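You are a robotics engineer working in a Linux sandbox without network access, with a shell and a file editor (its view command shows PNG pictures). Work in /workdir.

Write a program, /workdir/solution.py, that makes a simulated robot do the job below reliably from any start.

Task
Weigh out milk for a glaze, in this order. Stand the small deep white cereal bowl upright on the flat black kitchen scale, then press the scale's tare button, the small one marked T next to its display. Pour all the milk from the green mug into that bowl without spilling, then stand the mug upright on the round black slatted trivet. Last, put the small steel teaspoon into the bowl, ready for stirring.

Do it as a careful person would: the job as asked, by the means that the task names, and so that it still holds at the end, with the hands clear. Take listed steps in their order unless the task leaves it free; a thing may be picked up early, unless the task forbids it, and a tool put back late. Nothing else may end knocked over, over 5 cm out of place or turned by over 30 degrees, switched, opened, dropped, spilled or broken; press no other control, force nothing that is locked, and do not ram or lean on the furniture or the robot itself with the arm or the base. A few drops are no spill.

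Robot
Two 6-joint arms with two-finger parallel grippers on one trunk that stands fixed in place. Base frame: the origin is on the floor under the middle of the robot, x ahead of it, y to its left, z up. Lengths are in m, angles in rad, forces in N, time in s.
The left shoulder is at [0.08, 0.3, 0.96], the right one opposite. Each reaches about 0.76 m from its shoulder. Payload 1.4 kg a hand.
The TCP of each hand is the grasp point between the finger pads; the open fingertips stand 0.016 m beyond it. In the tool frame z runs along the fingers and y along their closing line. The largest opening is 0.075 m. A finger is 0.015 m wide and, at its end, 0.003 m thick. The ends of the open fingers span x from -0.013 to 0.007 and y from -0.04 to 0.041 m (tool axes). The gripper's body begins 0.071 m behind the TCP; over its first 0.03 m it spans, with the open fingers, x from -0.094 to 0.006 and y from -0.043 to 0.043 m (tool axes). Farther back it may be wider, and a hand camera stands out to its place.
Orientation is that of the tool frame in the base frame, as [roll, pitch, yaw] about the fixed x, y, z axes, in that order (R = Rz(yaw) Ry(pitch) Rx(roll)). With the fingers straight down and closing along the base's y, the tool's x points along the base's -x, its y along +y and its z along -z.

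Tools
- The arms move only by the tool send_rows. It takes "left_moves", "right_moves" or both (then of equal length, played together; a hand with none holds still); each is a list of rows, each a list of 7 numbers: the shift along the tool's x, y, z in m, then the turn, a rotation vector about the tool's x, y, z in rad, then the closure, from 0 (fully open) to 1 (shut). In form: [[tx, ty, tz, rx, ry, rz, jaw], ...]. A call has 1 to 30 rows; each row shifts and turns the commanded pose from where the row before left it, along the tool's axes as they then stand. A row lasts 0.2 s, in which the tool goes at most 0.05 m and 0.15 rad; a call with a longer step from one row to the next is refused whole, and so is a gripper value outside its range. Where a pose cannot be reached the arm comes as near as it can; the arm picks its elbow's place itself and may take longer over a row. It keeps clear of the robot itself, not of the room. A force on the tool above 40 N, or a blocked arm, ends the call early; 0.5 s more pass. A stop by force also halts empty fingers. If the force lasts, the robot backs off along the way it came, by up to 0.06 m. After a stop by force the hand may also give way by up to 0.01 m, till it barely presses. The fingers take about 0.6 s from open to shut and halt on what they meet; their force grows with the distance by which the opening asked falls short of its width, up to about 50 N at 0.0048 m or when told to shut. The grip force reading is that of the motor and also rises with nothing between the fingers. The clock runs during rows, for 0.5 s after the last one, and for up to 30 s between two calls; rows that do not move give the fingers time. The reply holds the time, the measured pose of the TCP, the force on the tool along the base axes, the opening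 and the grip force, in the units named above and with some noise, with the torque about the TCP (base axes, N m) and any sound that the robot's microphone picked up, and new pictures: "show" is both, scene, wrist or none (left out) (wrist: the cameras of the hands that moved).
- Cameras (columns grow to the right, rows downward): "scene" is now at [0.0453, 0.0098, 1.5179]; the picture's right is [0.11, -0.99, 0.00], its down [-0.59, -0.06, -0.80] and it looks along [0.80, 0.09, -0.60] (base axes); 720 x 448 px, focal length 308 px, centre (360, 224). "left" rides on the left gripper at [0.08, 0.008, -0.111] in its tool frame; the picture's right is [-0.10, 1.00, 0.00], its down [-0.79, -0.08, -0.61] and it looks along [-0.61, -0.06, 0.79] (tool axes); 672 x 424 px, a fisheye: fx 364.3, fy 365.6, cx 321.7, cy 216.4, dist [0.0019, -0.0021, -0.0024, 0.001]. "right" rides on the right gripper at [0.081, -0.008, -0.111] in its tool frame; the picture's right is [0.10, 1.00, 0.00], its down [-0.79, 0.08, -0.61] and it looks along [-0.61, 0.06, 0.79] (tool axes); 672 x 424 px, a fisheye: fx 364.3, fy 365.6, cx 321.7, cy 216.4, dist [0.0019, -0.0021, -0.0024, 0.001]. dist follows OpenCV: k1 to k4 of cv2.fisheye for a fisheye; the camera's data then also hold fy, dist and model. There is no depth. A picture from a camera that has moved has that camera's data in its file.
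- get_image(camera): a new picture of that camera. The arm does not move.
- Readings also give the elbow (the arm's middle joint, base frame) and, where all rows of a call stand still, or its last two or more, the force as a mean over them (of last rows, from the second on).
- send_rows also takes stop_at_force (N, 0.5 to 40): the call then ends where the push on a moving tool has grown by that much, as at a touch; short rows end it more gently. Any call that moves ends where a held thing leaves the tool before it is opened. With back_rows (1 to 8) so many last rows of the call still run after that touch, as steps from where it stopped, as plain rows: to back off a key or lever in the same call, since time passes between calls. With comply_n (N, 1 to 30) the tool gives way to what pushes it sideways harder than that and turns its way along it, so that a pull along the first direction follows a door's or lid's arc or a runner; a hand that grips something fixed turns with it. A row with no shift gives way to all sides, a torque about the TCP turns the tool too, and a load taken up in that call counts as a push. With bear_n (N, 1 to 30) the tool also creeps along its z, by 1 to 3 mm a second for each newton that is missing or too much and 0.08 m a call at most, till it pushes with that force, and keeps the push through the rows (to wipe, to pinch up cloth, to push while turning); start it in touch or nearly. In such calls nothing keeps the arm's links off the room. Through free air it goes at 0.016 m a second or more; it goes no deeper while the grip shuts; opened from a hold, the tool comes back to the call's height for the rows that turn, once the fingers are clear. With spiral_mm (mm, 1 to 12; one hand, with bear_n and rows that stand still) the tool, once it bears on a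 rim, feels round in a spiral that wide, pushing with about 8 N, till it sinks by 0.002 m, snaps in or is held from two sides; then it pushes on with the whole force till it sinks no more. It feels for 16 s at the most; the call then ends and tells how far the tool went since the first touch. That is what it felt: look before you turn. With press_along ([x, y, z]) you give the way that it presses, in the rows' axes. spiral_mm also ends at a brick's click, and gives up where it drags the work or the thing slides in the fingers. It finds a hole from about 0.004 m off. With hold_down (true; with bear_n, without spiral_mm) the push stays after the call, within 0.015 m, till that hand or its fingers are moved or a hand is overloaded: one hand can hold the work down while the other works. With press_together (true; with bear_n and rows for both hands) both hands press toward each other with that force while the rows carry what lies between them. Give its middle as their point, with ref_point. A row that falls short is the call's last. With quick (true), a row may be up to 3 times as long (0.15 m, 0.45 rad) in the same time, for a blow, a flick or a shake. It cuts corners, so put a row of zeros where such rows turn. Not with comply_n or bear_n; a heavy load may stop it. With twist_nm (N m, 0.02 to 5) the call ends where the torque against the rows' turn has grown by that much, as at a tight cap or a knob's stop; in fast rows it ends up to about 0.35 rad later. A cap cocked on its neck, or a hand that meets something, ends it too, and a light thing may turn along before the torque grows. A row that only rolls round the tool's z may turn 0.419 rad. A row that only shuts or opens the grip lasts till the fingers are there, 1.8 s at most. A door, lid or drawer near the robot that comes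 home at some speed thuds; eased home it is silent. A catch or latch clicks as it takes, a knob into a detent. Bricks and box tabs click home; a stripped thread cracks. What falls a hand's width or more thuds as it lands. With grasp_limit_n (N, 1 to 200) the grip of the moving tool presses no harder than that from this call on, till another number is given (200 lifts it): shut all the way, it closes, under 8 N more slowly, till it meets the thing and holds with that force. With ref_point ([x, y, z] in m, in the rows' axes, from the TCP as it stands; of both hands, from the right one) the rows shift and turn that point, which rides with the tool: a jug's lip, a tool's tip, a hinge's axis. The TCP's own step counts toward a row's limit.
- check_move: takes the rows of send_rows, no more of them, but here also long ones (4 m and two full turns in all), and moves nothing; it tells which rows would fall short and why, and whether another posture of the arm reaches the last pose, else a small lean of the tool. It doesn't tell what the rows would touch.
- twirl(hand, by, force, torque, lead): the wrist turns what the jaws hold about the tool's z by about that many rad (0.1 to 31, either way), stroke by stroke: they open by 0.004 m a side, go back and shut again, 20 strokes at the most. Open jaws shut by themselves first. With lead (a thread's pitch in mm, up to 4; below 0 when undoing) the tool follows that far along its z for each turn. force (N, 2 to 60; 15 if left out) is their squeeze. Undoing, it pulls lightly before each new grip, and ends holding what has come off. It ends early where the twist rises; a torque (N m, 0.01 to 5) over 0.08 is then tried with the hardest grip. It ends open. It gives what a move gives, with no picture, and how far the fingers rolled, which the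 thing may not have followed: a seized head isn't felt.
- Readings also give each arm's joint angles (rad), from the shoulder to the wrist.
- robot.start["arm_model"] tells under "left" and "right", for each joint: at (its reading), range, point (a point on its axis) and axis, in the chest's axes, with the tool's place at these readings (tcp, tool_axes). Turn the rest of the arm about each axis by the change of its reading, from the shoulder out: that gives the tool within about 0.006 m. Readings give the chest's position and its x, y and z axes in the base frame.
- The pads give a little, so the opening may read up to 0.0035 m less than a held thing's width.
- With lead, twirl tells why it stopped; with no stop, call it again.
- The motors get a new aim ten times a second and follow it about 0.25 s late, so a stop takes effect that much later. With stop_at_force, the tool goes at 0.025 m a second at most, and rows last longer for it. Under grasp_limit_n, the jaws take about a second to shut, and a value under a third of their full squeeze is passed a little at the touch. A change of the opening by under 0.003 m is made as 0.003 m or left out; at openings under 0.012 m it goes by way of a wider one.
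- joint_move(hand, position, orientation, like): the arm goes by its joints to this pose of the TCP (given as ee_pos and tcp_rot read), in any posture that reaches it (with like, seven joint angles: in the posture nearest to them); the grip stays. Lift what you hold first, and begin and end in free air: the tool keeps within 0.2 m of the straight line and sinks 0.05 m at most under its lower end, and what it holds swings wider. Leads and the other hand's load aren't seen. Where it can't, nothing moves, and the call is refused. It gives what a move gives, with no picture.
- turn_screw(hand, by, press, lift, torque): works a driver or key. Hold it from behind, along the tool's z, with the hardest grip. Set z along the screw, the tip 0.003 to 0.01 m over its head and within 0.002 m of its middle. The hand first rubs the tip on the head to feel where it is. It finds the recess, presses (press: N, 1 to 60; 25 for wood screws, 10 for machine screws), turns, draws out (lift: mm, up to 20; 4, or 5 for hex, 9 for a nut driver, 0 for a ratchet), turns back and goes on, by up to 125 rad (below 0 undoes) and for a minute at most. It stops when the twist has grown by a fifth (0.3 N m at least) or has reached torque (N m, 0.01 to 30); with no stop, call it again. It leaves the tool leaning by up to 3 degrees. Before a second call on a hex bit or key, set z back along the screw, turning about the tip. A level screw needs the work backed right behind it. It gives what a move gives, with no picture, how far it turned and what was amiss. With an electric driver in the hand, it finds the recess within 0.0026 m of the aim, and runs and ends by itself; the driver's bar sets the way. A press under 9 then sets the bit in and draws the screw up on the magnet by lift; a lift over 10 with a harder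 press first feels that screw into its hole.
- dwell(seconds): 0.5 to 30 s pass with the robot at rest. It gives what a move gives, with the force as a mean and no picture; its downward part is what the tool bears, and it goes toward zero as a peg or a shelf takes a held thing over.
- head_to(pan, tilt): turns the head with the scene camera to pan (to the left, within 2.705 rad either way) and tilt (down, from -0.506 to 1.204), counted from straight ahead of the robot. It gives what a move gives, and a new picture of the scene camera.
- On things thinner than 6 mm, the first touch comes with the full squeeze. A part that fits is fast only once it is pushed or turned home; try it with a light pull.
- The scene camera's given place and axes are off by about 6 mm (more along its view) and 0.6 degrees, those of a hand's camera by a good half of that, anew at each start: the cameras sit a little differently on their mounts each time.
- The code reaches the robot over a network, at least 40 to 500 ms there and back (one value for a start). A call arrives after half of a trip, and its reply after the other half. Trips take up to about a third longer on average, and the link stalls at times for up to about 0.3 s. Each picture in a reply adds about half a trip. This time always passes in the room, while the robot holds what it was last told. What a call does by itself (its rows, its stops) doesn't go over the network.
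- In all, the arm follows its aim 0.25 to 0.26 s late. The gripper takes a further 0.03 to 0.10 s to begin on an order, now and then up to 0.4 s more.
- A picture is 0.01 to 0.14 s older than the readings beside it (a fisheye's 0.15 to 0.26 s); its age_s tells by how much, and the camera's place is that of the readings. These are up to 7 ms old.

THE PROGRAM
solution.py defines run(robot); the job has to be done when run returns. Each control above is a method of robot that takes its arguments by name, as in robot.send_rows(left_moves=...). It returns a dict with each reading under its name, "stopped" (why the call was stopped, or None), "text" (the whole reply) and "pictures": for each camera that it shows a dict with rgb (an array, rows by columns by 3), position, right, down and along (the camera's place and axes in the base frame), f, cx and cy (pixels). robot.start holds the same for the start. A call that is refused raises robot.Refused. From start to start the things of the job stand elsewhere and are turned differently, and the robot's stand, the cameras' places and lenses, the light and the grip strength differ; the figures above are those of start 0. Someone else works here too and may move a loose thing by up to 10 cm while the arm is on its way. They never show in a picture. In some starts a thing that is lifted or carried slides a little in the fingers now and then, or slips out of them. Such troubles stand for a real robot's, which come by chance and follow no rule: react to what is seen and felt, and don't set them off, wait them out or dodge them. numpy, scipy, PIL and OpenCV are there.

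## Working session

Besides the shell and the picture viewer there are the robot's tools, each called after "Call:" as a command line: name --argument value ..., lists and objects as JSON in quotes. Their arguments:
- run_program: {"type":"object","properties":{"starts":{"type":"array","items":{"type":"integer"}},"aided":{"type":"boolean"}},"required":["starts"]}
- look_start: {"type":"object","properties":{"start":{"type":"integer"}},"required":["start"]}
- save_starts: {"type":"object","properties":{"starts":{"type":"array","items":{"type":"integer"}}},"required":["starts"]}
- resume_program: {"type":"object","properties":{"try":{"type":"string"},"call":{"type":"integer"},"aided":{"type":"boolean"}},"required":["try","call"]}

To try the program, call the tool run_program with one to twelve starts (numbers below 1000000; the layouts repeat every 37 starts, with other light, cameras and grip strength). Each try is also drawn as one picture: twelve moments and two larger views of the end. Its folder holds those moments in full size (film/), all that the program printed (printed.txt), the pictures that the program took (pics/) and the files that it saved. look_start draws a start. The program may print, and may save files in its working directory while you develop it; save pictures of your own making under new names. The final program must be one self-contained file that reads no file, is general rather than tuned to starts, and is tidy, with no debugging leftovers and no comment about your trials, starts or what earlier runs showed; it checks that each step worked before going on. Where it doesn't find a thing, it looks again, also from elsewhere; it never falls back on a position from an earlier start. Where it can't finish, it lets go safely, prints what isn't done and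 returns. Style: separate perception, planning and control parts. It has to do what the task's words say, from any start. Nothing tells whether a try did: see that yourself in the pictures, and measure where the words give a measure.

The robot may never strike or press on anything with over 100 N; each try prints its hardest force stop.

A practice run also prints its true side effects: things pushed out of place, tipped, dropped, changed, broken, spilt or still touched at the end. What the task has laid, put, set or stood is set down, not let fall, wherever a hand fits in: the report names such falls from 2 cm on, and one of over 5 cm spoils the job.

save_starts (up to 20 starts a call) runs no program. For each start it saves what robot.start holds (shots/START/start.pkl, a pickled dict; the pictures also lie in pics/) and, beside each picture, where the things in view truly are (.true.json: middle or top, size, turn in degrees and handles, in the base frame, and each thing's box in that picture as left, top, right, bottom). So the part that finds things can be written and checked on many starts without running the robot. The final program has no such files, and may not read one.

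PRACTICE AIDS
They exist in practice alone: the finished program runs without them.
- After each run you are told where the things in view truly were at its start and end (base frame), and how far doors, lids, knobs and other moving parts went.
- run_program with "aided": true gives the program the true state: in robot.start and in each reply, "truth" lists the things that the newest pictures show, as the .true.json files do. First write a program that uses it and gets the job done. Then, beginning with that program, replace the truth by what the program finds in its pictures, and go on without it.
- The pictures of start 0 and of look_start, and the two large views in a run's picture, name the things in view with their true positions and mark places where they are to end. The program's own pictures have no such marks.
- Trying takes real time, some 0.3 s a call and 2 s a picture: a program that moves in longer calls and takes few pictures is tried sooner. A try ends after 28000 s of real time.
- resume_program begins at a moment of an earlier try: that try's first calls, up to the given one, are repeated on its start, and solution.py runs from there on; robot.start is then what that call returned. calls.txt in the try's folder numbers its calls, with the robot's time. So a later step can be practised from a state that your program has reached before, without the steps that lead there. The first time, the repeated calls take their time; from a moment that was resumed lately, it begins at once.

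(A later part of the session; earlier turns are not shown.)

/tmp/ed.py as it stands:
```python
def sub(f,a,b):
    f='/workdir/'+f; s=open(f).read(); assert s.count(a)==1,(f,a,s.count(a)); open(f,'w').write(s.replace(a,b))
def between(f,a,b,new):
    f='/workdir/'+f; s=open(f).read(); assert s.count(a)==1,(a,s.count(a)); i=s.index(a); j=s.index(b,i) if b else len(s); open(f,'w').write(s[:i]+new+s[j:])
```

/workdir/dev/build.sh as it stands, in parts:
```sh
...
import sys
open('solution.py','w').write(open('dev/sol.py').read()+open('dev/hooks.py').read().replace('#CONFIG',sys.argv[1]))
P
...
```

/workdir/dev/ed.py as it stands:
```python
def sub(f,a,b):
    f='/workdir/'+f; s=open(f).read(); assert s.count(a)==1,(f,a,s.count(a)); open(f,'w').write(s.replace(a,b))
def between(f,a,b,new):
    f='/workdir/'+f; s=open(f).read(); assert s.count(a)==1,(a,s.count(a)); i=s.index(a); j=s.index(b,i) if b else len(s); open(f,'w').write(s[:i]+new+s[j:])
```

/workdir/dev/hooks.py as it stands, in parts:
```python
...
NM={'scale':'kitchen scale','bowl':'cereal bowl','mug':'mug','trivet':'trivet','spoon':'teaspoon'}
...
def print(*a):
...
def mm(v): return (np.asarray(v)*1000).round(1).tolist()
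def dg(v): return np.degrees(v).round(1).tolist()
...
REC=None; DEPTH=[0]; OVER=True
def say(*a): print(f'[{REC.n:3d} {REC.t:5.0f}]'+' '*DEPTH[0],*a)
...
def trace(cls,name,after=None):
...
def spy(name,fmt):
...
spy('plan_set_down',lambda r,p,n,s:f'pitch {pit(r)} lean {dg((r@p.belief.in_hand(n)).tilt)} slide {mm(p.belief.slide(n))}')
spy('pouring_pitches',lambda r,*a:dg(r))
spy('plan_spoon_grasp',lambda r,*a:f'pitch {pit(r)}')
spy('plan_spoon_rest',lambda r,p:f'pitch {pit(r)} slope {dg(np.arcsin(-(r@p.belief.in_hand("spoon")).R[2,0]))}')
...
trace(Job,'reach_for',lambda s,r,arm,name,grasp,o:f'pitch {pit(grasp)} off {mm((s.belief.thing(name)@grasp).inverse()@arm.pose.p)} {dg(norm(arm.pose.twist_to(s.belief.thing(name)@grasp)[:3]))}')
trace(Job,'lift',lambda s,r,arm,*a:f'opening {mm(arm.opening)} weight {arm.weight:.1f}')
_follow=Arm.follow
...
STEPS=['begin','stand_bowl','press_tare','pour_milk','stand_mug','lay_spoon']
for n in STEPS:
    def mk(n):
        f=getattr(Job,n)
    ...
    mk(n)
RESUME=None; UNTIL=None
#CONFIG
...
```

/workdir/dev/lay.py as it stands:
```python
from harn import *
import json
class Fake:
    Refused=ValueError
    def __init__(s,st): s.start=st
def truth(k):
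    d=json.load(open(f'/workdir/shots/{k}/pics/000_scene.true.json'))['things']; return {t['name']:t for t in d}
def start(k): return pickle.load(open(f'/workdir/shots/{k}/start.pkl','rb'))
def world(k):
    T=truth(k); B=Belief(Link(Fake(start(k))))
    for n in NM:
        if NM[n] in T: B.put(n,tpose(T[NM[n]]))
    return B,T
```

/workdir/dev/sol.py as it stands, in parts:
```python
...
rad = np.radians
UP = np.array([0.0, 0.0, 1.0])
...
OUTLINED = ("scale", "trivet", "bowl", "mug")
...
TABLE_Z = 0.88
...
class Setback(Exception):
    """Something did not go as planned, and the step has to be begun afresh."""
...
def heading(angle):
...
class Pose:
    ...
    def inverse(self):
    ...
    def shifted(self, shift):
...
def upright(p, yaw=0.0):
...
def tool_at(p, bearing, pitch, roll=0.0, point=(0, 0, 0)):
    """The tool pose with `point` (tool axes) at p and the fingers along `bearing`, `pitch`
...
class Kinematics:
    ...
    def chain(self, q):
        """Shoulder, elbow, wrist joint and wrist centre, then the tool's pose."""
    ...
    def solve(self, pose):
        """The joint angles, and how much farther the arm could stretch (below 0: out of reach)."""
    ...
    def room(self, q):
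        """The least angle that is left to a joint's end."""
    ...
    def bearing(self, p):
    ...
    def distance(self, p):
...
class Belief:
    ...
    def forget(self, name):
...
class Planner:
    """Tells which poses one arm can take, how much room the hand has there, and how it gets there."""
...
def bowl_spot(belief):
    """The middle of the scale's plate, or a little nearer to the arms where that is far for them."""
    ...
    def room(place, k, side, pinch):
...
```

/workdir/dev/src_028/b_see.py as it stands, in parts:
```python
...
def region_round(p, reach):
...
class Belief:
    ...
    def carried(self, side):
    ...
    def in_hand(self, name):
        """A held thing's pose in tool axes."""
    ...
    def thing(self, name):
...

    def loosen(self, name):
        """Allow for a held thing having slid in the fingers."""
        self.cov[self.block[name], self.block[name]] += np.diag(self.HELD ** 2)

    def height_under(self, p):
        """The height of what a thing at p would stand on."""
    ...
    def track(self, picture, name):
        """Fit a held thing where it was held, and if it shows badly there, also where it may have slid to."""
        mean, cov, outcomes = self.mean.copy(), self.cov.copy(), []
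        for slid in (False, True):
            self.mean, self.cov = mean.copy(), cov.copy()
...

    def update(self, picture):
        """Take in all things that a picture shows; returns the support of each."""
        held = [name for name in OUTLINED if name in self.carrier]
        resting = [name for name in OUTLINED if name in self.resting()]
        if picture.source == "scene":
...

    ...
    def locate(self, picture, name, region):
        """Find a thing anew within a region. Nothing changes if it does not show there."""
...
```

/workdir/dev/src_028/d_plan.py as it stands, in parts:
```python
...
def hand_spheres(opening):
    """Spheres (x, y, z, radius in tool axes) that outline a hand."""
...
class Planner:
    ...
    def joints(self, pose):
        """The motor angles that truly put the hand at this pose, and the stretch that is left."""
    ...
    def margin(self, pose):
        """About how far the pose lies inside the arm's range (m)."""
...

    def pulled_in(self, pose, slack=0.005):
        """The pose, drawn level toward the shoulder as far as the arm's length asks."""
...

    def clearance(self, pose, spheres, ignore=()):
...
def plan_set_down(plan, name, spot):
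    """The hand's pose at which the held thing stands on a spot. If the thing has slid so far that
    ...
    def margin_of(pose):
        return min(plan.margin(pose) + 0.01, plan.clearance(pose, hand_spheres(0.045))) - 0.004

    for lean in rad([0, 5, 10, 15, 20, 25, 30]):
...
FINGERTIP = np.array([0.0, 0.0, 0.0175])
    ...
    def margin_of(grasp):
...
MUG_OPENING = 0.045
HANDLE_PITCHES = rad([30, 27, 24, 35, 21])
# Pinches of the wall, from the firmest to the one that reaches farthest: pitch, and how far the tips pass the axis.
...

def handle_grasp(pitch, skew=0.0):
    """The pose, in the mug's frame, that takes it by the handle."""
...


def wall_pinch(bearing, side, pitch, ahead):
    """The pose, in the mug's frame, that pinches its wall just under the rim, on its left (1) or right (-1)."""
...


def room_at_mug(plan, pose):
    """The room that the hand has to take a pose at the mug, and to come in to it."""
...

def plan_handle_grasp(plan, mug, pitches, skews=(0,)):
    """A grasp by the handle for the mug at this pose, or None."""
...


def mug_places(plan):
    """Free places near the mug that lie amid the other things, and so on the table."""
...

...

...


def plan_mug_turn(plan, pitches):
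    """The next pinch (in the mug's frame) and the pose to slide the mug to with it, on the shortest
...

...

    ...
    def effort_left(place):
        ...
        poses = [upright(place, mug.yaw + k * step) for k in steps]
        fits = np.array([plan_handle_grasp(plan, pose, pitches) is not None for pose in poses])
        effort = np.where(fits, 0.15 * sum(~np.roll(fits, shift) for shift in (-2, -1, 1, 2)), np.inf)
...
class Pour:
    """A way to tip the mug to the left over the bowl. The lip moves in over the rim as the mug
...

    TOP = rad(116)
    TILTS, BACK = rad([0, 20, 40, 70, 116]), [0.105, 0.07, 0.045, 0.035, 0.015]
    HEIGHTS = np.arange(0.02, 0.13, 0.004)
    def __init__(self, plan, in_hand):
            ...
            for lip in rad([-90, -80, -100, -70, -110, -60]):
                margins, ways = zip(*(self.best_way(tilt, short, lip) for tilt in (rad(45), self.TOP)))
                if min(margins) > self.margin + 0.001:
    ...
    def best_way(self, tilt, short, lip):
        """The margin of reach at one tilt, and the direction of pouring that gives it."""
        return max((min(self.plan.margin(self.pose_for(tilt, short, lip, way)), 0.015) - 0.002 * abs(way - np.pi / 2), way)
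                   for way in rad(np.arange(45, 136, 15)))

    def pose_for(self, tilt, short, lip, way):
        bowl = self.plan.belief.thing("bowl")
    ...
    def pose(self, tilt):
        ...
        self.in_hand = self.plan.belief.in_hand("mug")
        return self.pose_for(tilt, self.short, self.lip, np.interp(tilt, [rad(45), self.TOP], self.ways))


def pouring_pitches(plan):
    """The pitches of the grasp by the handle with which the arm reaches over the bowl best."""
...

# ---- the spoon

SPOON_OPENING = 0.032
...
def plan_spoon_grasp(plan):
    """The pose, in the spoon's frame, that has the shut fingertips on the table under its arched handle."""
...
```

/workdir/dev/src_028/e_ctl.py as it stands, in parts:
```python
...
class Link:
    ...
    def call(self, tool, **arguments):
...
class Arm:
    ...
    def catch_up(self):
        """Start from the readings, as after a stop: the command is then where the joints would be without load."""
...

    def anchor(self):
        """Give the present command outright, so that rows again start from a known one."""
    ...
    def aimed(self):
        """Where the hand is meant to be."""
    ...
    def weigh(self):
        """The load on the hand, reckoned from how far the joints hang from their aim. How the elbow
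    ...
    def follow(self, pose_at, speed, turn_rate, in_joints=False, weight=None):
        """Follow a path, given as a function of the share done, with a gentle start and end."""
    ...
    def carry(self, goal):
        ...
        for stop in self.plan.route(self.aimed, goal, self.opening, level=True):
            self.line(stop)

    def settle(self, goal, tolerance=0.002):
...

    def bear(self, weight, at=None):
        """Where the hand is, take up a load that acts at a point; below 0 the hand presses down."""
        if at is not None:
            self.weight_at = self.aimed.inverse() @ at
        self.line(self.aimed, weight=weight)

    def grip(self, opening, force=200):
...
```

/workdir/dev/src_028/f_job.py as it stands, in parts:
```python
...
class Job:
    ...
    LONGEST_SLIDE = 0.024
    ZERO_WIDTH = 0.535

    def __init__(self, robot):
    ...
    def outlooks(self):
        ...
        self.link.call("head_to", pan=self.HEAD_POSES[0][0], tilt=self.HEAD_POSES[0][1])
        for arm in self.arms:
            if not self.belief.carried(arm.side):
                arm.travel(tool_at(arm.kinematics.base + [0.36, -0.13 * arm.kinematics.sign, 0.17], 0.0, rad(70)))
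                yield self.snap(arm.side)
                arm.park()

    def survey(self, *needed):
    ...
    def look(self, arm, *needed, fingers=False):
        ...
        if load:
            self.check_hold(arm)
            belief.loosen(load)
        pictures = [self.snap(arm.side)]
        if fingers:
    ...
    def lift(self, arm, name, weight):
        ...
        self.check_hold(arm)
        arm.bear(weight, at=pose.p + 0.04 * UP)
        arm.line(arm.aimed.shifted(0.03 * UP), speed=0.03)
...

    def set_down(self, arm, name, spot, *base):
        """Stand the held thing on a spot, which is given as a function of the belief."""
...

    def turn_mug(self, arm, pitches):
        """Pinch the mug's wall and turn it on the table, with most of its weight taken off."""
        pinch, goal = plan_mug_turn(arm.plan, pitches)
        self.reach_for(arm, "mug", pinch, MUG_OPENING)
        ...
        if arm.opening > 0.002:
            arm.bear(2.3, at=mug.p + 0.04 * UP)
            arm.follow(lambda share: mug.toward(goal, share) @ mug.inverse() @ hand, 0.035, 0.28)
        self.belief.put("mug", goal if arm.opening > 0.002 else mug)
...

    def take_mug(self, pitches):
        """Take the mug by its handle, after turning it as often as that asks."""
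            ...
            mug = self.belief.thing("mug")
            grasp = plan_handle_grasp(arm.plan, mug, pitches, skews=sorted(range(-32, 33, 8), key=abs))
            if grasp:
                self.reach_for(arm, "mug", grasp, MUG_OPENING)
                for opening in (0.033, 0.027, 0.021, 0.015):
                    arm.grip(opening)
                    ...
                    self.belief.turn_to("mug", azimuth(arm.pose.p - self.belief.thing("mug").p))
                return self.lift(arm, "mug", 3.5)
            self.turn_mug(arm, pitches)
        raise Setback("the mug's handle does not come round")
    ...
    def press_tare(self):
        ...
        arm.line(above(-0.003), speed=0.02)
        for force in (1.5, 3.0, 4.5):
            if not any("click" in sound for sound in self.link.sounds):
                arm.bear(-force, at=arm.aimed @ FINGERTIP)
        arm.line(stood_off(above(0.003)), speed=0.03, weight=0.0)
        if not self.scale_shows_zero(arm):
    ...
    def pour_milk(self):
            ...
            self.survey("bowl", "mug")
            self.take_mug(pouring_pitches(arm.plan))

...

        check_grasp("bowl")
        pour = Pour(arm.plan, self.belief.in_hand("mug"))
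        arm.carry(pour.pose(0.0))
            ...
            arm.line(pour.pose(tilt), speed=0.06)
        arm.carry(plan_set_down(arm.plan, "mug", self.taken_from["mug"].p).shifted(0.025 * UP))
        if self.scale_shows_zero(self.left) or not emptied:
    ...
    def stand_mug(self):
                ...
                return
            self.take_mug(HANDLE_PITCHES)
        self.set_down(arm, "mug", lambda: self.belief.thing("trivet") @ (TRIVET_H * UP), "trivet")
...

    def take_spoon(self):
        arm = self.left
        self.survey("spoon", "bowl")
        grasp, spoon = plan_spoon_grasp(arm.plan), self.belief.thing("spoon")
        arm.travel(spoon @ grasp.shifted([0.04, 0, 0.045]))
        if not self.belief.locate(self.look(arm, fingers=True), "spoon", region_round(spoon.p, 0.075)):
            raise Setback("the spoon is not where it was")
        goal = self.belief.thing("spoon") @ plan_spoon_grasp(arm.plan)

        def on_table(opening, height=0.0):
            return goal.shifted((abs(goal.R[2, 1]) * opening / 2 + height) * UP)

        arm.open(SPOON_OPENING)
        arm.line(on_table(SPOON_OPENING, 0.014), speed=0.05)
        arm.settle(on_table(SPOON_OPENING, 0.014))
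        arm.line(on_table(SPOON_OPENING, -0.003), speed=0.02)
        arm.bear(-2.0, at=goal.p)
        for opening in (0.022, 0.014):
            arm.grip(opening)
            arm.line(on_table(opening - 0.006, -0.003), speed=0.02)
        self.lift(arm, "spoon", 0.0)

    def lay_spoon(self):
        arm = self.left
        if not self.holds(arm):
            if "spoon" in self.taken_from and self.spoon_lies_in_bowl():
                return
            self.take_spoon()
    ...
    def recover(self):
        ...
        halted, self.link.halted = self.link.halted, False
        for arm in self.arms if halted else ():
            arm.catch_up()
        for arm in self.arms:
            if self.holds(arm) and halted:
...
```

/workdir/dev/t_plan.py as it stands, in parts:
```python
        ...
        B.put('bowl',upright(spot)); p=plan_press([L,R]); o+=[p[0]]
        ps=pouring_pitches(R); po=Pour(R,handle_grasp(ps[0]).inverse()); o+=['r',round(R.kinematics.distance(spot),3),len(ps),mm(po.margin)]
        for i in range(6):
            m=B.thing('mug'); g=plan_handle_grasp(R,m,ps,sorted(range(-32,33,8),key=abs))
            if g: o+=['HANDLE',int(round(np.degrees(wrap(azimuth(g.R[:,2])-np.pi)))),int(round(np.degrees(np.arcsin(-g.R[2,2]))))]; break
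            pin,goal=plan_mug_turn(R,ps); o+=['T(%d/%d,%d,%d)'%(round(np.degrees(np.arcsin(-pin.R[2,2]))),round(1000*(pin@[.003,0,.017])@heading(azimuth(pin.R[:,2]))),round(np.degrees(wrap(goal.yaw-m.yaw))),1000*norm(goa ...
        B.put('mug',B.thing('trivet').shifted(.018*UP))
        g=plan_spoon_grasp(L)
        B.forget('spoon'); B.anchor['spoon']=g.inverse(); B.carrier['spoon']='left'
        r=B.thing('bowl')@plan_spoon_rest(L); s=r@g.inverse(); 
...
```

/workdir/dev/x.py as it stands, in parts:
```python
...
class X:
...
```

View /tmp/m.png

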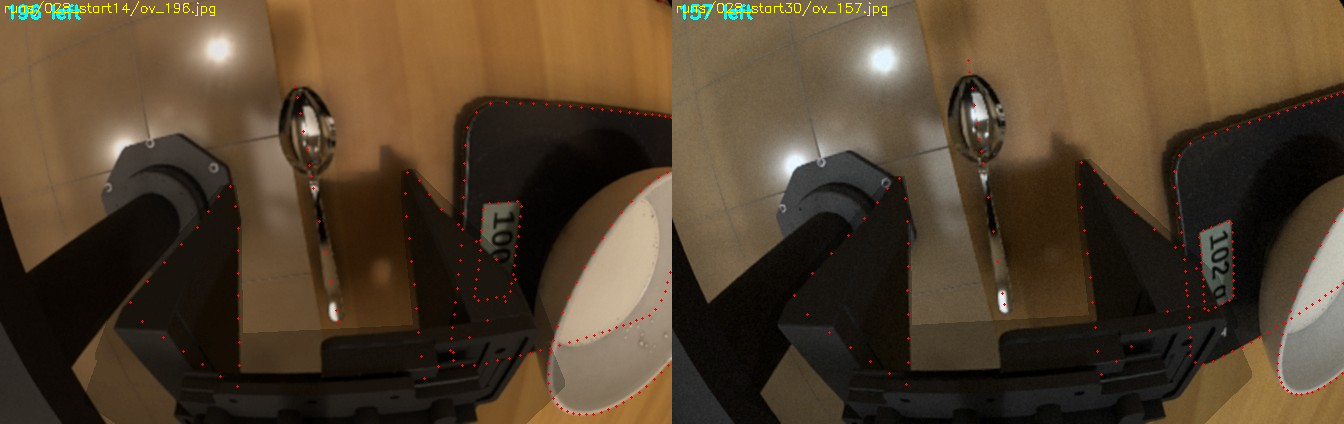

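```bash
cd /workdir/dev && python - <<'P'
from ed import *
# perception: only the mug is tracked in the hand
sub('src/b_see.py','''    def loosen(self, name):
        """Allow for a held thing having slid in the fingers."""
        self.cov[self.block[name], self.block[name]] += np.diag(self.HELD ** 2)

''','')
sub('src/b_see.py','''        mean, cov, outcomes = self.mean.copy(), self.cov.copy(), []
''','''        self.cov[self.block[name], self.block[name]] += np.diag(self.HELD ** 2)
        mean, cov, outcomes = self.mean.copy(), self.cov.copy(), []
''')
sub('src/b_see.py','''        """Take in all things that a picture shows; returns the support of each."""
        held = [name for name in OUTLINED if name in self.carrier]
''','''        """Take in all things that a picture shows; returns the support of each. Of held things,
        only the mug shows well enough to be followed in the fingers."""
        held = ["mug"] if "mug" in self.carrier else []
''')
sub('src/f_job.py','''            self.check_hold(arm)
            belief.loosen(load)
''','''            self.check_hold(arm)
''')
# planning
sub('src/d_plan.py','''        return min(plan.margin(pose) + 0.01, plan.clearance(pose, hand_spheres(0.045))) - 0.004
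''','''        return min(0.4 * plan.margin(pose) + 0.011, plan.clearance(pose, hand_spheres(0.045)) - 0.004)
''')
sub('src/d_plan.py','HANDLE_PITCHES = rad([30, 27, 24, 35, 21])','HANDLE_PITCHES = rad([27, 30, 24, 35])')
between('src/d_plan.py','def handle_grasp(pitch, skew=0.0):','def wall_pinch','''def handle_grasp(pitch):
    """The pose, in the mug's frame, that takes it by the handle. The fingertips stand against its wall
    under the handle's upper root, which keeps it from pivoting, and the camera stays off the table."""
    return tool_at(np.array([0.057, 0, max(0.051, 0.025 + 0.088 * np.cos(pitch) - 0.12 * np.sin(pitch))]), np.pi, pitch)


''')
between('src/d_plan.py','def plan_handle_grasp(plan, mug, pitches, skews=(0,)):','def mug_places','''def plan_handle_grasp(plan, mug):
    """A grasp by the handle for the mug at this pose, or None."""
    if np.cos(mug.yaw - plan.kinematics.bearing(mug.p)) > -0.2:
        return None
    return next((grasp for grasp in map(handle_grasp, HANDLE_PITCHES) if room_at_mug(plan, mug @ grasp) > 0.007), None)


''')
sub('src/d_plan.py','def plan_mug_turn(plan, pitches):','def plan_mug_turn(plan):')
sub('src/d_plan.py','plan_handle_grasp(plan, pose, pitches)','plan_handle_grasp(plan, pose)')
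between('src/d_plan.py','def pouring_pitches(plan):','# ---- the spoon','')
sub('src/d_plan.py','''    def pulled_in(self''','''    def forearm_room(self, pose):
        """How far the wrist end of the forearm stays above the table and the flat things on it."""
        return self.kinematics.chain(self.joints(pose)[0])[0][2, 2] - TABLE_Z - 0.07

    def pulled_in(self''')
sub('src/d_plan.py','''    TOP = rad(116)
''','''    READY, TOP = rad(45), rad(116)
''')
sub('src/d_plan.py','for tilt in (rad(45), self.TOP)))','for tilt in (self.READY, self.TOP)))')
between('src/d_plan.py','''        return max((min(self.plan.margin(self.pose_for''','    def pose_for','''        def margin_of(way):
            pose = self.pose_for(tilt, short, lip, way)
            return min(self.plan.margin(pose), self.plan.forearm_room(pose), 0.015) - 0.002 * abs(way - np.pi / 2)

        return max((margin_of(way), way) for way in rad(np.arange(45, 136, 15)))

''')
sub('src/d_plan.py','np.interp(tilt, [rad(45), self.TOP], self.ways)','np.interp(tilt, [self.READY, self.TOP], self.ways)')
# control
sub('src/e_ctl.py','''    def anchor(self):''','''    def lose_load(self):
        """Go on without a load that has left the fingers: the hand has then risen to its command."""
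        self.aim, self.weight = self.kinematics.solve(self.command)[0], 0.0
        self.lead, self.bias = np.zeros(6), np.zeros(6)

    def anchor(self):''')
sub('src/e_ctl.py','''            self.line(stop)
''','''            self.line(stop, weight=self.weigh())
''')
sub('src/e_ctl.py','''    def bear(self, weight, at=None):
        """Where the hand is, take up a load that acts at a point; below 0 the hand presses down."""
        if at is not None:
            self.weight_at = self.aimed.inverse() @ at
        self.line(self.aimed, weight=weight)
''','''    def expect_load(self, at):
        self.weight_at = self.aimed.inverse() @ at

    def bear(self, weight):
        """Where the hand is, take up a light load; below 0 the hand presses down."""
        self.line(self.aimed, weight=weight)
''')
# job
between('src/f_job.py','''        arm.bear(weight, at=pose.p + 0.04 * UP)''','    def set_down','''        arm.expect_load(pose.p + 0.04 * UP)
        arm.line(arm.aimed.shifted(0.035 * UP), speed=0.025, weight=weight)
        self.check_hold(arm)

''')
sub('src/f_job.py','''            arm.bear(2.3, at=mug.p + 0.04 * UP)
''','''            arm.expect_load(mug.p + 0.04 * UP)
            arm.bear(2.3)
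''')
sub('src/f_job.py','''        for force in (1.5, 3.0, 4.5):
            if not any("click" in sound for sound in self.link.sounds):
                arm.bear(-force, at=arm.aimed @ FINGERTIP)
''','''        arm.expect_load(arm.aimed @ FINGERTIP)
        for force in (1.5, 3.0, 4.5):
            if not any("click" in sound for sound in self.link.sounds):
                arm.bear(-force)
''')
sub('src/f_job.py','def turn_mug(self, arm, pitches):','def turn_mug(self, arm):')
sub('src/f_job.py','plan_mug_turn(arm.plan, pitches)','plan_mug_turn(arm.plan)')
sub('src/f_job.py','def take_mug(self, pitches):','def take_mug(self):')
sub('src/f_job.py','plan_handle_grasp(arm.plan, mug, pitches, skews=sorted(range(-32, 33, 8), key=abs))','plan_handle_grasp(arm.plan, mug)')
sub('src/f_job.py','for opening in (0.033, 0.027, 0.021, 0.015):','for opening in (0.03, 0.02):')
sub('src/f_job.py','return self.lift(arm, "mug", 3.5)','return self.lift(arm, "mug", 3.7)')
sub('src/f_job.py','self.turn_mug(arm, pitches)','self.turn_mug(arm)')
sub('src/f_job.py','self.take_mug(pouring_pitches(arm.plan))','self.take_mug()')
sub('src/f_job.py','self.take_mug(HANDLE_PITCHES)','self.take_mug()')
between('src/f_job.py','''        check_grasp("bowl")
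        pour = Pour(''','        arm.carry(plan_set_down(arm.plan, "mug", self.taken_from','''        def tip(start, end, turn_rate, poured=0.0):
            arm.follow(lambda share: pour.pose(start + share * (end - start)), 0.15 * turn_rate + 0.01, turn_rate,
                       weight=arm.weigh() - poured)

        check_grasp("bowl")
        pour = Pour(arm.plan, self.belief.in_hand("mug"))
        arm.carry(pour.pose(0.0))
        check_grasp("bowl")
        for start, end in ((0.0, Pour.READY / 2), (Pour.READY / 2, Pour.READY)):
            tip(start, end, 0.25)
            check_grasp("bowl")
        # A slow trickle would run down the outside of the mug, so the milk goes out in one sweep.
        tip(Pour.READY, Pour.TOP, self.POURING_RATE, poured=0.6)
        self.link.call("dwell", seconds=3.0)
        self.look(arm)
        emptied = self.belief.thing("mug").tilt > rad(105)
        tip(Pour.TOP, 0.0, 0.5)
''')
sub('src/f_job.py','''    ZERO_WIDTH = 0.535
''','''    POURING_RATE = rad(25)
    ZERO_WIDTH = 0.535
''')
sub('src/f_job.py','''        for arm in self.arms if halted else ():
            arm.catch_up()
''','''        for arm in self.arms:
            if self.belief.carried(arm.side) and arm.weight and not self.holds(arm):
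                arm.lose_load()
            if halted:
                arm.catch_up()
''')
between('src/f_job.py','    def take_spoon(self):','    def lay_spoon(self):','''    def take_spoon(self):
        """The fingers shut just above the table, since one that drags on it may catch on its edge."""
        arm, belief = self.left, self.belief

        def find_again(reach, **options):
            if not belief.locate(self.look(arm, **options), "spoon", region_round(belief.thing("spoon").p, reach)):
                raise Setback("the spoon is not where it was")

        def hovering(height, opening=SPOON_OPENING):
            pose = belief.thing("spoon") @ grasp
            return pose.shifted((abs(pose.R[2, 1]) * opening / 2 + height) * UP)

        self.survey("spoon", "bowl")
        arm.travel(belief.thing("spoon") @ plan_spoon_grasp(arm.plan).shifted([0.04, 0, 0.045]))
        find_again(0.075, fingers=True)
        grasp = plan_spoon_grasp(arm.plan)
        arm.open(SPOON_OPENING)
        arm.line(hovering(0.018), speed=0.05)
        arm.settle(hovering(0.018))
        find_again(0.07)
        arm.line(hovering(self.SPOON_HOVER), speed=0.015)
        for opening in (SPOON_OPENING, 0.018):
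            arm.grip(opening)
            arm.settle(hovering(self.SPOON_HOVER, opening), 0.001)
        self.lift(arm, "spoon", 0.0)

''')
sub('src/f_job.py','''    ZERO_WIDTH = 0.535
''','''    SPOON_HOVER = 0.002
    ZERO_WIDTH = 0.535
''')
sub('dev/hooks.py',"spy('pouring_pitches',lambda r,*a:dg(r))\n","")
between('dev/hooks.py',"for n in STEPS:\n    def mk(n):","RESUME=None",'''def checkpoint(self,n):
    B=self.belief
    st=dict(mean=B.mean,cov=B.cov,anchor={k:(v.p,v.R) for k,v in B.anchor.items()},carrier=B.carrier,last=B.last_joints,reply={k:v for k,v in self.link.reply.items() if k!='pictures'},
        job={k:v for k,v in self.__dict__.items() if isinstance(v,(int,float,bool,str))},taken={k:(v.p,v.R) for k,v in self.taken_from.items()},
        arms=[{k:((v.p,v.R) if isinstance(v,Pose) else v) for k,v in a.__dict__.items() if k not in('link','belief','plan','kinematics')} for a in self.arms])
    pickle.dump(st,open(f'ck_{REC.n:03d}_{n}.pkl','wb')); say('=====',n); self.step_name=n
for n in STEPS:
    def mk(n):
        f=getattr(Job,n)
        def g(self):
            checkpoint(self,n); return f(self)
        setattr(Job,n,g)
    mk(n)
_take_mug=Job.take_mug
def take_mug(self):
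    _take_mug(self); checkpoint(self,self.step_name)
Job.take_mug=take_mug
_Pour=Pour.__init__
def pinit(self,*a):
    t0=time.process_time(); _Pour(self,*a); say('Pour margin',mm(self.margin),'short',self.short,'lip',dg(self.lip),'ways',dg(self.ways),'(%.1fs)'%(time.process_time()-t0))
Pour.__init__=pinit
''')
sub('dev/t_plan.py',"ps=pouring_pitches(R); po=Pour(R,handle_grasp(ps[0]).inverse()); o+=['r',round(R.kinematics.distance(spot),3),len(ps),mm(po.margin)]","po=Pour(R,tool_at(np.array([.058,0,.054]),np.pi,rad(22)).inverse()); o+=['r',round(R.kinematics.distance(spot),3),mm(po.margin),po.short,dg(po.lip),dg(po.ways)]")
sub('dev/t_plan.py',"plan_handle_grasp(R,m,ps,sorted(range(-32,33,8),key=abs))","plan_handle_grasp(R,m)")
sub('dev/t_plan.py',"plan_mug_turn(R,ps)","plan_mug_turn(R)")
sub('dev/t_plan.py',"g=plan_spoon_grasp(L)\n","g=plan_spoon_grasp(L); o+=['sp',dg(g.R[2,1])]\n")
P
bash mk.sh; export OMP_NUM_THREADS=1; (python t_plan.py $(seq 0 18) > /tmp/a.txt &  python t_plan.py $(seq 19 36) > /tmp/b.txt; wait); cat /tmp/a.txt /tmp/b.txt
```

```text
0 bowl pitch 43 left r 0.757 13.4 0.0 -90.0 [ 90. 135.] T(28/5,-100,74) HANDLE 0 27 sp 15.8 4s
1 bowl pitch 37 left r 0.74 13.4 0.0 -90.0 [ 90. 135.] T(28/5,-120,35) HANDLE 0 35 sp 11.9 2s
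2 bowl pitch 37 left r 0.719 13.4 0.0 -90.0 [ 90. 135.] T(15/0,-40,100) T(28/5,-70,25) HANDLE 0 35 sp 15.8 6s
3 bowl pitch 55 left r 0.654 14.4 0.0 -110.0 [90. 75.] T(28/5,-40,25) HANDLE 0 35 sp 0.0 4s
4 bowl pitch 37 left r 0.717 13.4 0.0 -90.0 [ 90. 135.] T(22/5,-60,50) HANDLE 0 35 sp 0.0 3s
5 bowl pitch 49 left r 0.74 13.4 0.0 -90.0 [ 90. 135.] HANDLE 0 24 sp 0.0 2s
6 bowl pitch 49 left r 0.757 13.4 0.0 -90.0 [ 90. 135.] T(28/5,-50,49) HANDLE 0 30 sp 15.8 4s
7 bowl pitch 55 left r 0.74 13.4 0.0 -90.0 [ 90. 135.] HANDLE 0 27 sp -15.8 2s
8 bowl pitch 43 left r 0.74 13.4 0.0 -90.0 [ 90. 135.] T(28/5,-20,111) T(28/5,-100,35) HANDLE 0 35 sp 8.0 5s
9 bowl pitch 49 left r 0.74 13.4 0.0 -90.0 [ 90. 135.] HANDLE 0 27 sp 8.0 2s
10 bowl pitch 55 left r 0.71 13.4 0.0 -90.0 [ 90. 135.] HANDLE 0 35 sp 8.0 2s
11 bowl pitch 55 left r 0.763 13.4 0.0 -90.0 [ 90. 135.] T(17/5,80,111) HANDLE 0 27 sp -8.0 2s
12 bowl pitch 37 left r 0.697 13.4 0.0 -90.0 [ 90. 135.] T(28/5,120,100) HANDLE 0 27 sp 0.0 3s
13 bowl pitch 43 left r 0.722 13.4 0.0 -90.0 [ 90. 135.] T(28/5,-120,0) HANDLE 0 27 sp 8.0 3s
14 bowl pitch 55 left r 0.74 13.4 0.0 -90.0 [ 90. 135.] T(28/5,60,55) T(28/5,90,0) HANDLE 0 27 sp 4.0 5s
15 bowl pitch 49 left r 0.74 13.4 0.0 -90.0 [ 90. 135.] T(28/5,-90,158) HANDLE 0 35 sp 4.0 4s
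16 bowl pitch 43 left r 0.74 13.4 0.0 -90.0 [ 90. 135.] T(17/5,-100,167) HANDLE 0 35 sp 0.0 5s
17 bowl pitch 55 left r 0.769 9.4 0.0 -90.0 [ 90. 120.] T(22/5,-100,0) HANDLE 0 27 sp -15.8 3s
18 bowl pitch 43 left r 0.746 13.4 0.0 -90.0 [ 90. 135.] T(22/5,60,49) T(28/5,70,35) HANDLE 0 27 sp 11.9 6s
19 bowl pitch 49 left r 0.74 13.4 0.0 -90.0 [ 90. 135.] T(13/-13,50,158) HANDLE 0 24 sp 0.0 4s
20 bowl pitch 55 left r 0.744 13.4 0.0 -90.0 [ 90. 135.] HANDLE 0 27 sp 0.0 2s
21 bowl pitch 49 left r 0.753 13.4 0.0 -90.0 [ 90. 135.] T(28/5,-30,75) T(28/5,-100,55) HANDLE 0 27 sp 8.0 4s
22 bowl pitch 55 left r 0.681 13.4 0.0 -90.0 [ 90. 135.] T(22/5,-120,90) HANDLE 0 27 sp 11.9 3s
23 bowl pitch 49 left r 0.74 13.4 0.0 -90.0 [ 90. 135.] T(28/5,-100,111) HANDLE 0 35 sp 15.8 3s
24 bowl pitch 37 left r 0.705 13.4 0.0 -90.0 [ 90. 135.] HANDLE 0 27 sp 0.0 2s
25 bowl pitch 49 left r 0.74 13.4 0.0 -90.0 [ 90. 135.] T(28/5,60,0) HANDLE 0 27 sp 0.0 3s
26 bowl pitch 55 left r 0.719 13.4 0.0 -90.0 [ 90. 135.] T(17/5,-60,74) HANDLE 0 35 sp 4.0 4s
27 bowl pitch 55 left r 0.74 13.4 0.0 -90.0 [ 90. 135.] HANDLE 0 27 sp 4.0 2s
28 bowl pitch 37 left r 0.74 13.4 0.0 -90.0 [ 90. 135.] HANDLE 0 27 sp 15.8 2s
29 bowl pitch 49 left r 0.754 13.4 0.0 -90.0 [ 90. 135.] HANDLE 0 27 sp 15.8 2s
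30 bowl pitch 43 left r 0.771 13.4 0.01 -90.0 [ 90. 135.] T(15/0,-30,50) HANDLE 0 27 sp 0.0 4s
31 bowl pitch 63 left r 0.705 13.4 0.0 -90.0 [ 90. 135.] T(28/5,-50,0) HANDLE 0 35 sp 4.0 3s
32 bowl pitch 43 left r 0.76 13.4 0.0 -90.0 [ 90. 135.] HANDLE 0 35 sp 0.0 2s
33 bowl pitch 43 left r 0.74 13.4 0.0 -90.0 [ 90. 135.] T(22/5,-110,35) HANDLE 0 35 sp 11.9 3s
34 bowl pitch 43 left r 0.74 13.4 0.0 -90.0 [ 90. 135.] T(15/0,50,90) T(28/5,80,111) HANDLE 0 27 sp 11.9 3s
35 bowl pitch 49 left r 0.75 13.4 0.0 -90.0 [ 90. 135.] HANDLE 0 27 sp 0.0 2s
36 bowl pitch 26 right r 0.719 13.4 0.0 -90.0 [ 90. 135.] T(15/0,40,167) T(28/5,100,24) HANDLE 0 27 sp -11.9 3s
```

```bash
cd /workdir/dev && cat > t_pour.py <<'P'
from lay import *
import sys
for k in map(int,sys.argv[1:]):
    B,T=world(k); R=Planner('right',B); spot=bowl_spot(B); B.put('bowl',upright(spot)); B.forget('mug')
    po=Pour(R,tool_at(np.array([.058,0,.054]),np.pi,rad(22)).inverse())
    print(k,dg(R.kinematics.limits).tolist())
    for lip in (-90,-110,-70):
      for tilt in (45,116):
        print(lip,tilt,[(w,int(1e3*R.joints(p)[1]),int(dg(R.kinematics.room(R.joints(p)[0]))),int(1e3*R.forearm_room(p))) for w in range(60,151,15) for p in [po.pose_for(rad(tilt),0,rad(lip),rad(w))]])
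    for tilt in range(0,117,10):
        p=po.pose_for(rad(tilt),po.short,po.lip,np.interp(rad(tilt),[po.READY,po.TOP],po.ways)); m=p@po.in_hand
        print(tilt,mm(p.p-spot),'lip',mm(m@(MUG_R*heading(po.lip)+MUG_H*UP)-spot-BOWL_H*UP),dg(R.joints(p)[0]),mm(R.joints(p)[1]))
P
python t_pour.py 14
python - <<'P'
from lay import *
B,T=world(0); R=Planner('right',B)
for x in (.3,.34,.38):
  for z in (.07,.1,.13):
    print(x,z,[(p,int(1e3*R.margin(tool_at(R.kinematics.base+[x,0.1,z],0,rad(p))))) for p in (55,60,65,70,75)])
P
```

```text
14 [[-148.0, 173.0], [-88.0, 118.0], [2.0, 175.0], [-88.0, 88.0], [2.0, 178.0], [-118.0, 118.0]]
-90 45 [(60, 13, 37, 175), (75, 35, 54, 167), (90, 37, 55, 164), (105, 19, 43, 163), (120, -12, 11, 161), (135, -57, 11, 154), (150, -112, 11, 149)]
-90 116 [(60, -12, -14, 17), (75, 32, -5, 26), (90, 61, 0, 30), (105, 72, 2, 31), (120, 64, 6, 31), (135, 39, 10, 29), (150, -1, 11, 23)]
-110 45 [(60, 1, 21, 233), (75, 7, 31, 228), (90, -7, 11, 224), (105, -39, 11, 214), (120, -85, 11, 203), (135, -143, 11, 194), (150, -211, 10, 185)]
-110 116 [(60, -55, 11, 121), (75, -2, 6, 119), (90, 34, 1, 115), (105, 56, -1, 113), (120, 60, -4, 112), (135, 45, -6, 113), (150, 13, -10, 116)]
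-70 45 [(60, 0, 11, 105), (75, 29, 37, 101), (90, 44, 56, 100), (105, 43, 59, 99), (120, 26, 48, 99), (135, -4, 11, 99), (150, -45, 11, 93)]
-70 116 [(60, -14, -22, -8), (75, 24, -8, 0), (90, 44, 1, 4), (105, 46, 10, 5), (120, 30, 20, 3), (135, -2, 11, -2), (150, -52, 11, -11)]
0 [  35.7 -151.1   72. ] lip [ 60.6 -85.8  45. ] [20.4 57.4 46.4  8.8 76.3 -5.7] 20.8
10 [  29.3 -142.1   77.4] lip [ 50.5 -71.5  43. ] [ 23.3  54.7  50.9   6.2  82.6 -13.7] 26.8
20 [  22.2 -132.   108.1] lip [ 40.4 -57.2  65.2] [ 26.3  52.6  49.3   8.8  89.  -21.8] 24.6
30 [  17.1 -124.8  117.2] lip [ 33.2 -47.   65.2] [ 28.9  51.1  52.1   5.8  94.8 -30.2] 28.6
40 [  11.  -116.1  124.8] lip [ 26.  -36.8  63.1] [ 31.5  50.1  55.1   1.8 100.4 -39. ] 33.2
50 [  15.5 -112.9  122.9] lip [ 25.9 -32.7  51.4] [ 32.1  50.4  58.5  -4.8 100.6 -49.5] 38.9
60 [  24.5 -107.1  122.5] lip [ 27.  -27.2  41.2] [ 31.4  51.6  60.9 -11.6  95.9 -60.7] 43.0
70 [ 31.1 -99.7 124.3] lip [ 27.2 -22.   33.6] [ 30.7  52.9  62.8 -18.4  90.4 -71.3] 46.5
80 [ 34.3 -90.8 125.4] lip [ 25.8 -16.5  26.1] [ 29.8  54.6  64.5 -25.4  84.1 -81.1] 49.8
90 [ 34.7 -81.8 127. ] lip [ 23.6 -11.6  20. ] [ 28.8  56.9  65.3 -32.1  77.1 -90. ] 51.2
100 [ 32.5 -73.5 133.5] lip [20.6 -7.5 20. ] [ 27.6  59.4  64.3 -37.7  69.3 -97.9] 49.4
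110 [ 28.  -66.4 138.7] lip [17.1 -4.1 20. ] [  26.2   62.9   61.6  -43.    60.9 -104.5] 44.4
0.3 0.07 [(55, 91), (60, 77), (65, 62), (70, 47), (75, 32)]
0.3 0.1 [(55, 74), (60, 59), (65, 43), (70, 28), (75, 13)]
0.3 0.13 [(55, 56), (60, 40), (65, 24), (70, 8), (75, -7)]
0.34 0.07 [(55, 96), (60, 79), (65, 62), (70, 45), (75, 28)]
0.34 0.1 [(55, 78), (60, 60), (65, 43), (70, 25), (75, 7)]
0.34 0.13 [(55, 59), (60, 41), (65, 23), (70, 4), (75, -16)]
0.38 0.07 [(55, 96), (60, 77), (65, 58), (70, 39), (75, 18)]
0.38 0.1 [(55, 78), (60, 58), (65, 38), (70, 17), (75, -5)]
0.38 0.13 [(55, 58), (60, 37), (65, 15), (70, -9), (75, -45)]
```

```bash
cd /workdir/dev && python - <<'P'
from ed import *
sub('src/f_job.py','tool_at(arm.kinematics.base + [0.36, -0.13 * arm.kinematics.sign, 0.17], 0.0, rad(70))','tool_at(arm.kinematics.base + [0.34, -0.12 * arm.kinematics.sign, 0.1], 0.0, rad(68))')
sub('dev/hooks.py',"trace(Job,'lift',","""_lift=Job.lift
def lift(self,arm,name,w):
    if name=='spoon':
        P=self.belief.thing('spoon'); t=REC.truth.get('teaspoon')
        say('tip in spoon frame',mm(P.inverse()@(arm.pose@[0.002,0,0.0175])),'force',self.link.reply['left_wrist_force'],t and t['tilt'])
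    _lift(self,arm,name,w)
    t=REC.truth.get(NM[name]); say('true',t and (t['tilt'],t['foot_top_z'][0]))
Job.lift=lift
trace(Job,'lift',""")
P
cd ..; dev/build.sh "Job.TRIES=4"
```

```text
(no output)
```

Call:
run_program --starts '[14,30,2,32]' --aided true

```text
start 14: the program ran to its end; ended at 421 s after 197 calls; force stops 0; side effects: none; picture: runs/033_start14/film.png
truly, at the start (base frame, m): cereal bowl middle [0.627, 0.37, 0.914], turned -12.0 degrees; kitchen scale middle [0.674, 0.14, 0.889], turned -95.0 degrees; kitchen scale tare button middle [0.584, 0.092, 0.899], slid to -0.0 (shut 0.0, open 0.002); mug middle [0.732, -0.111, 0.927], turned 12.0 degrees; trivet middle [0.551, -0.23, 0.889], turned 0.0 degrees; teaspoon middle [0.491, 0.18, 0.887], turned 90.0 degrees
truly, at the end (base frame, m): cereal bowl middle [0.666, 0.123, 0.932], turned -38.0 degrees; kitchen scale middle [0.674, 0.14, 0.889], turned -95.0 degrees; kitchen scale tare button middle [0.584, 0.092, 0.899], slid to -0.0 (shut 0.0, open 0.002); mug middle [0.533, -0.232, 0.945], turned -168.0 degrees; trivet middle [0.551, -0.23, 0.889], turned 0.0 degrees; teaspoon middle [0.68, 0.147, 0.94], turned -122.0 degrees
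truly, parts that move: kitchen scale tare button slides from 0 (shut) to 2 (open) mm: -0 at the start, -0 to 0.8 on the way, -0 at the end; cutlery drawer slides from 0 (shut) to 400 (open) mm: 0 at the start, 0 to 0 on the way, 0 at the end
[160] Setback: the spoon is not where it was.
[197   420] cpu 17

start 30: the program ran to its end; ended at 311 s after 176 calls; force stops 0; side effects: none; picture: runs/033_start30/film.png
truly, at the start (base frame, m): cereal bowl middle [0.669, 0.438, 0.914], turned 155.0 degrees; kitchen scale middle [0.713, 0.152, 0.889], turned -84.0 degrees; kitchen scale tare button middle [0.634, 0.088, 0.899], slid to -0.0 (shut 0.0, open 0.002); mug middle [0.741, -0.027, 0.927], turned -123.0 degrees; trivet middle [0.586, -0.248, 0.889], turned -126.0 degrees; teaspoon middle [0.495, 0.209, 0.887], turned 86.0 degrees
truly, at the end (base frame, m): cereal bowl middle [0.708, 0.133, 0.932], turned 123.0 degrees; kitchen scale middle [0.713, 0.152, 0.889], turned -83.0 degrees; kitchen scale tare button middle [0.634, 0.088, 0.899], slid to -0.0 (shut 0.0, open 0.002); mug middle [0.569, -0.251, 0.945], turned -169.0 degrees; trivet middle [0.586, -0.248, 0.889], turned -126.0 degrees; teaspoon middle [0.707, 0.1, 0.942], turned 71.0 degrees
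truly, parts that move: kitchen scale tare button slides from 0 (shut) to 2 (open) mm: -0 at the start, -0 to 2 on the way, -0 at the end; cutlery drawer slides from 0 (shut) to 400 (open) mm: 0 at the start, 0 to 0 on the way, 0 at the end
[140] Setback: the spoon is not where it was.
[176   311] cpu 15

start 2: the program ran to its end; ended at 412 s after 193 calls; force stops 0; side effects: none; picture: runs/033_start2/film.png
truly, at the start (base frame, m): cereal bowl middle [0.665, 0.329, 0.914], turned -3.0 degrees; kitchen scale middle [0.68, 0.05, 0.889], turned -90.0 degrees; kitchen scale tare button middle [0.594, -0.005, 0.899], slid to -0.0 (shut 0.0, open 0.002); mug middle [0.816, -0.16, 0.927], turned -28.0 degrees; trivet middle [0.611, -0.323, 0.889], turned -13.0 degrees; teaspoon middle [0.54, 0.13, 0.887], turned 90.0 degrees
truly, at the end (base frame, m): cereal bowl middle [0.691, 0.044, 0.932], turned -26.0 degrees; kitchen scale middle [0.68, 0.05, 0.889], turned -90.0 degrees; kitchen scale tare button middle [0.594, -0.005, 0.899], slid to -0.0 (shut 0.0, open 0.002); mug middle [0.592, -0.32, 0.945], turned 178.0 degrees; trivet middle [0.611, -0.323, 0.889], turned -13.0 degrees; teaspoon middle [0.705, 0.071, 0.946], turned -102.0 degrees
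truly, parts that move: kitchen scale tare button slides from 0 (shut) to 2 (open) mm: -0 at the start, -0 to 1.8 on the way, -0 at the end; cutlery drawer slides from 0 (shut) to 400 (open) mm: 0 at the start, 0 to 0 on the way, 0 at the end
[193   411] cpu 16

start 32: the program ran to its end; ended at 348 s after 219 calls; force stops 1, the hardest at 40 N; side effects: none; picture: runs/033_start32/film.png
truly, at the start (base frame, m): cereal bowl middle [0.661, 0.403, 0.914], turned -57.0 degrees; kitchen scale middle [0.709, 0.138, 0.889], turned -82.0 degrees; kitchen scale tare button middle [0.632, 0.071, 0.899], slid to -0.0 (shut 0.0, open 0.002); mug middle [0.591, -0.053, 0.927], turned -104.0 degrees; trivet middle [0.633, -0.266, 0.889], turned -12.0 degrees; teaspoon middle [0.556, 0.215, 0.887], turned -87.0 degrees
truly, at the end (base frame, m): cereal bowl middle [0.697, 0.119, 0.932], turned -87.0 degrees; kitchen scale middle [0.709, 0.138, 0.889], turned -82.0 degrees; kitchen scale tare button middle [0.632, 0.071, 0.899], slid to -0.0 (shut 0.0, open 0.002); mug middle [0.616, -0.27, 0.945], turned -161.0 degrees; trivet middle [0.633, -0.266, 0.889], turned -12.0 degrees; teaspoon middle [0.556, 0.215, 0.887], turned -87.0 degrees
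truly, parts that move: kitchen scale tare button slides from 0 (shut) to 2 (open) mm: -0 at the start, -0 to -0 on the way, -0 at the end; cutlery drawer slides from 0 (shut) to 400 (open) mm: 0 at the start, 0 to 0 on the way, 0 at the end
[57] Setback: the scale does not show zero.
[103] Setback: send_rows was stopped: stopped in row 10 (right hand): the arm was blocked; the commanded pose is now the measured one.
[109] Setback: send_rows was stopped: stopped in row 6 (right hand): the force on the tool passed its limit at 40 N (the readings are from after the stop); the commanded pose is now the measured one.
[123] Setback: send_rows was stopped: stopped in row 9 (right hand): the arm was blocked; the commanded pose is now the measured one.
[175] Setback: the spoon is not where it was.
[187] Setback: the spoon is not where it was.
[200] Setback: the spoon is not where it was.
[212] Setback: the spoon is not where it was.
[219] Not done: put the teaspoon into the bowl.
[219   348] cpu 17
```

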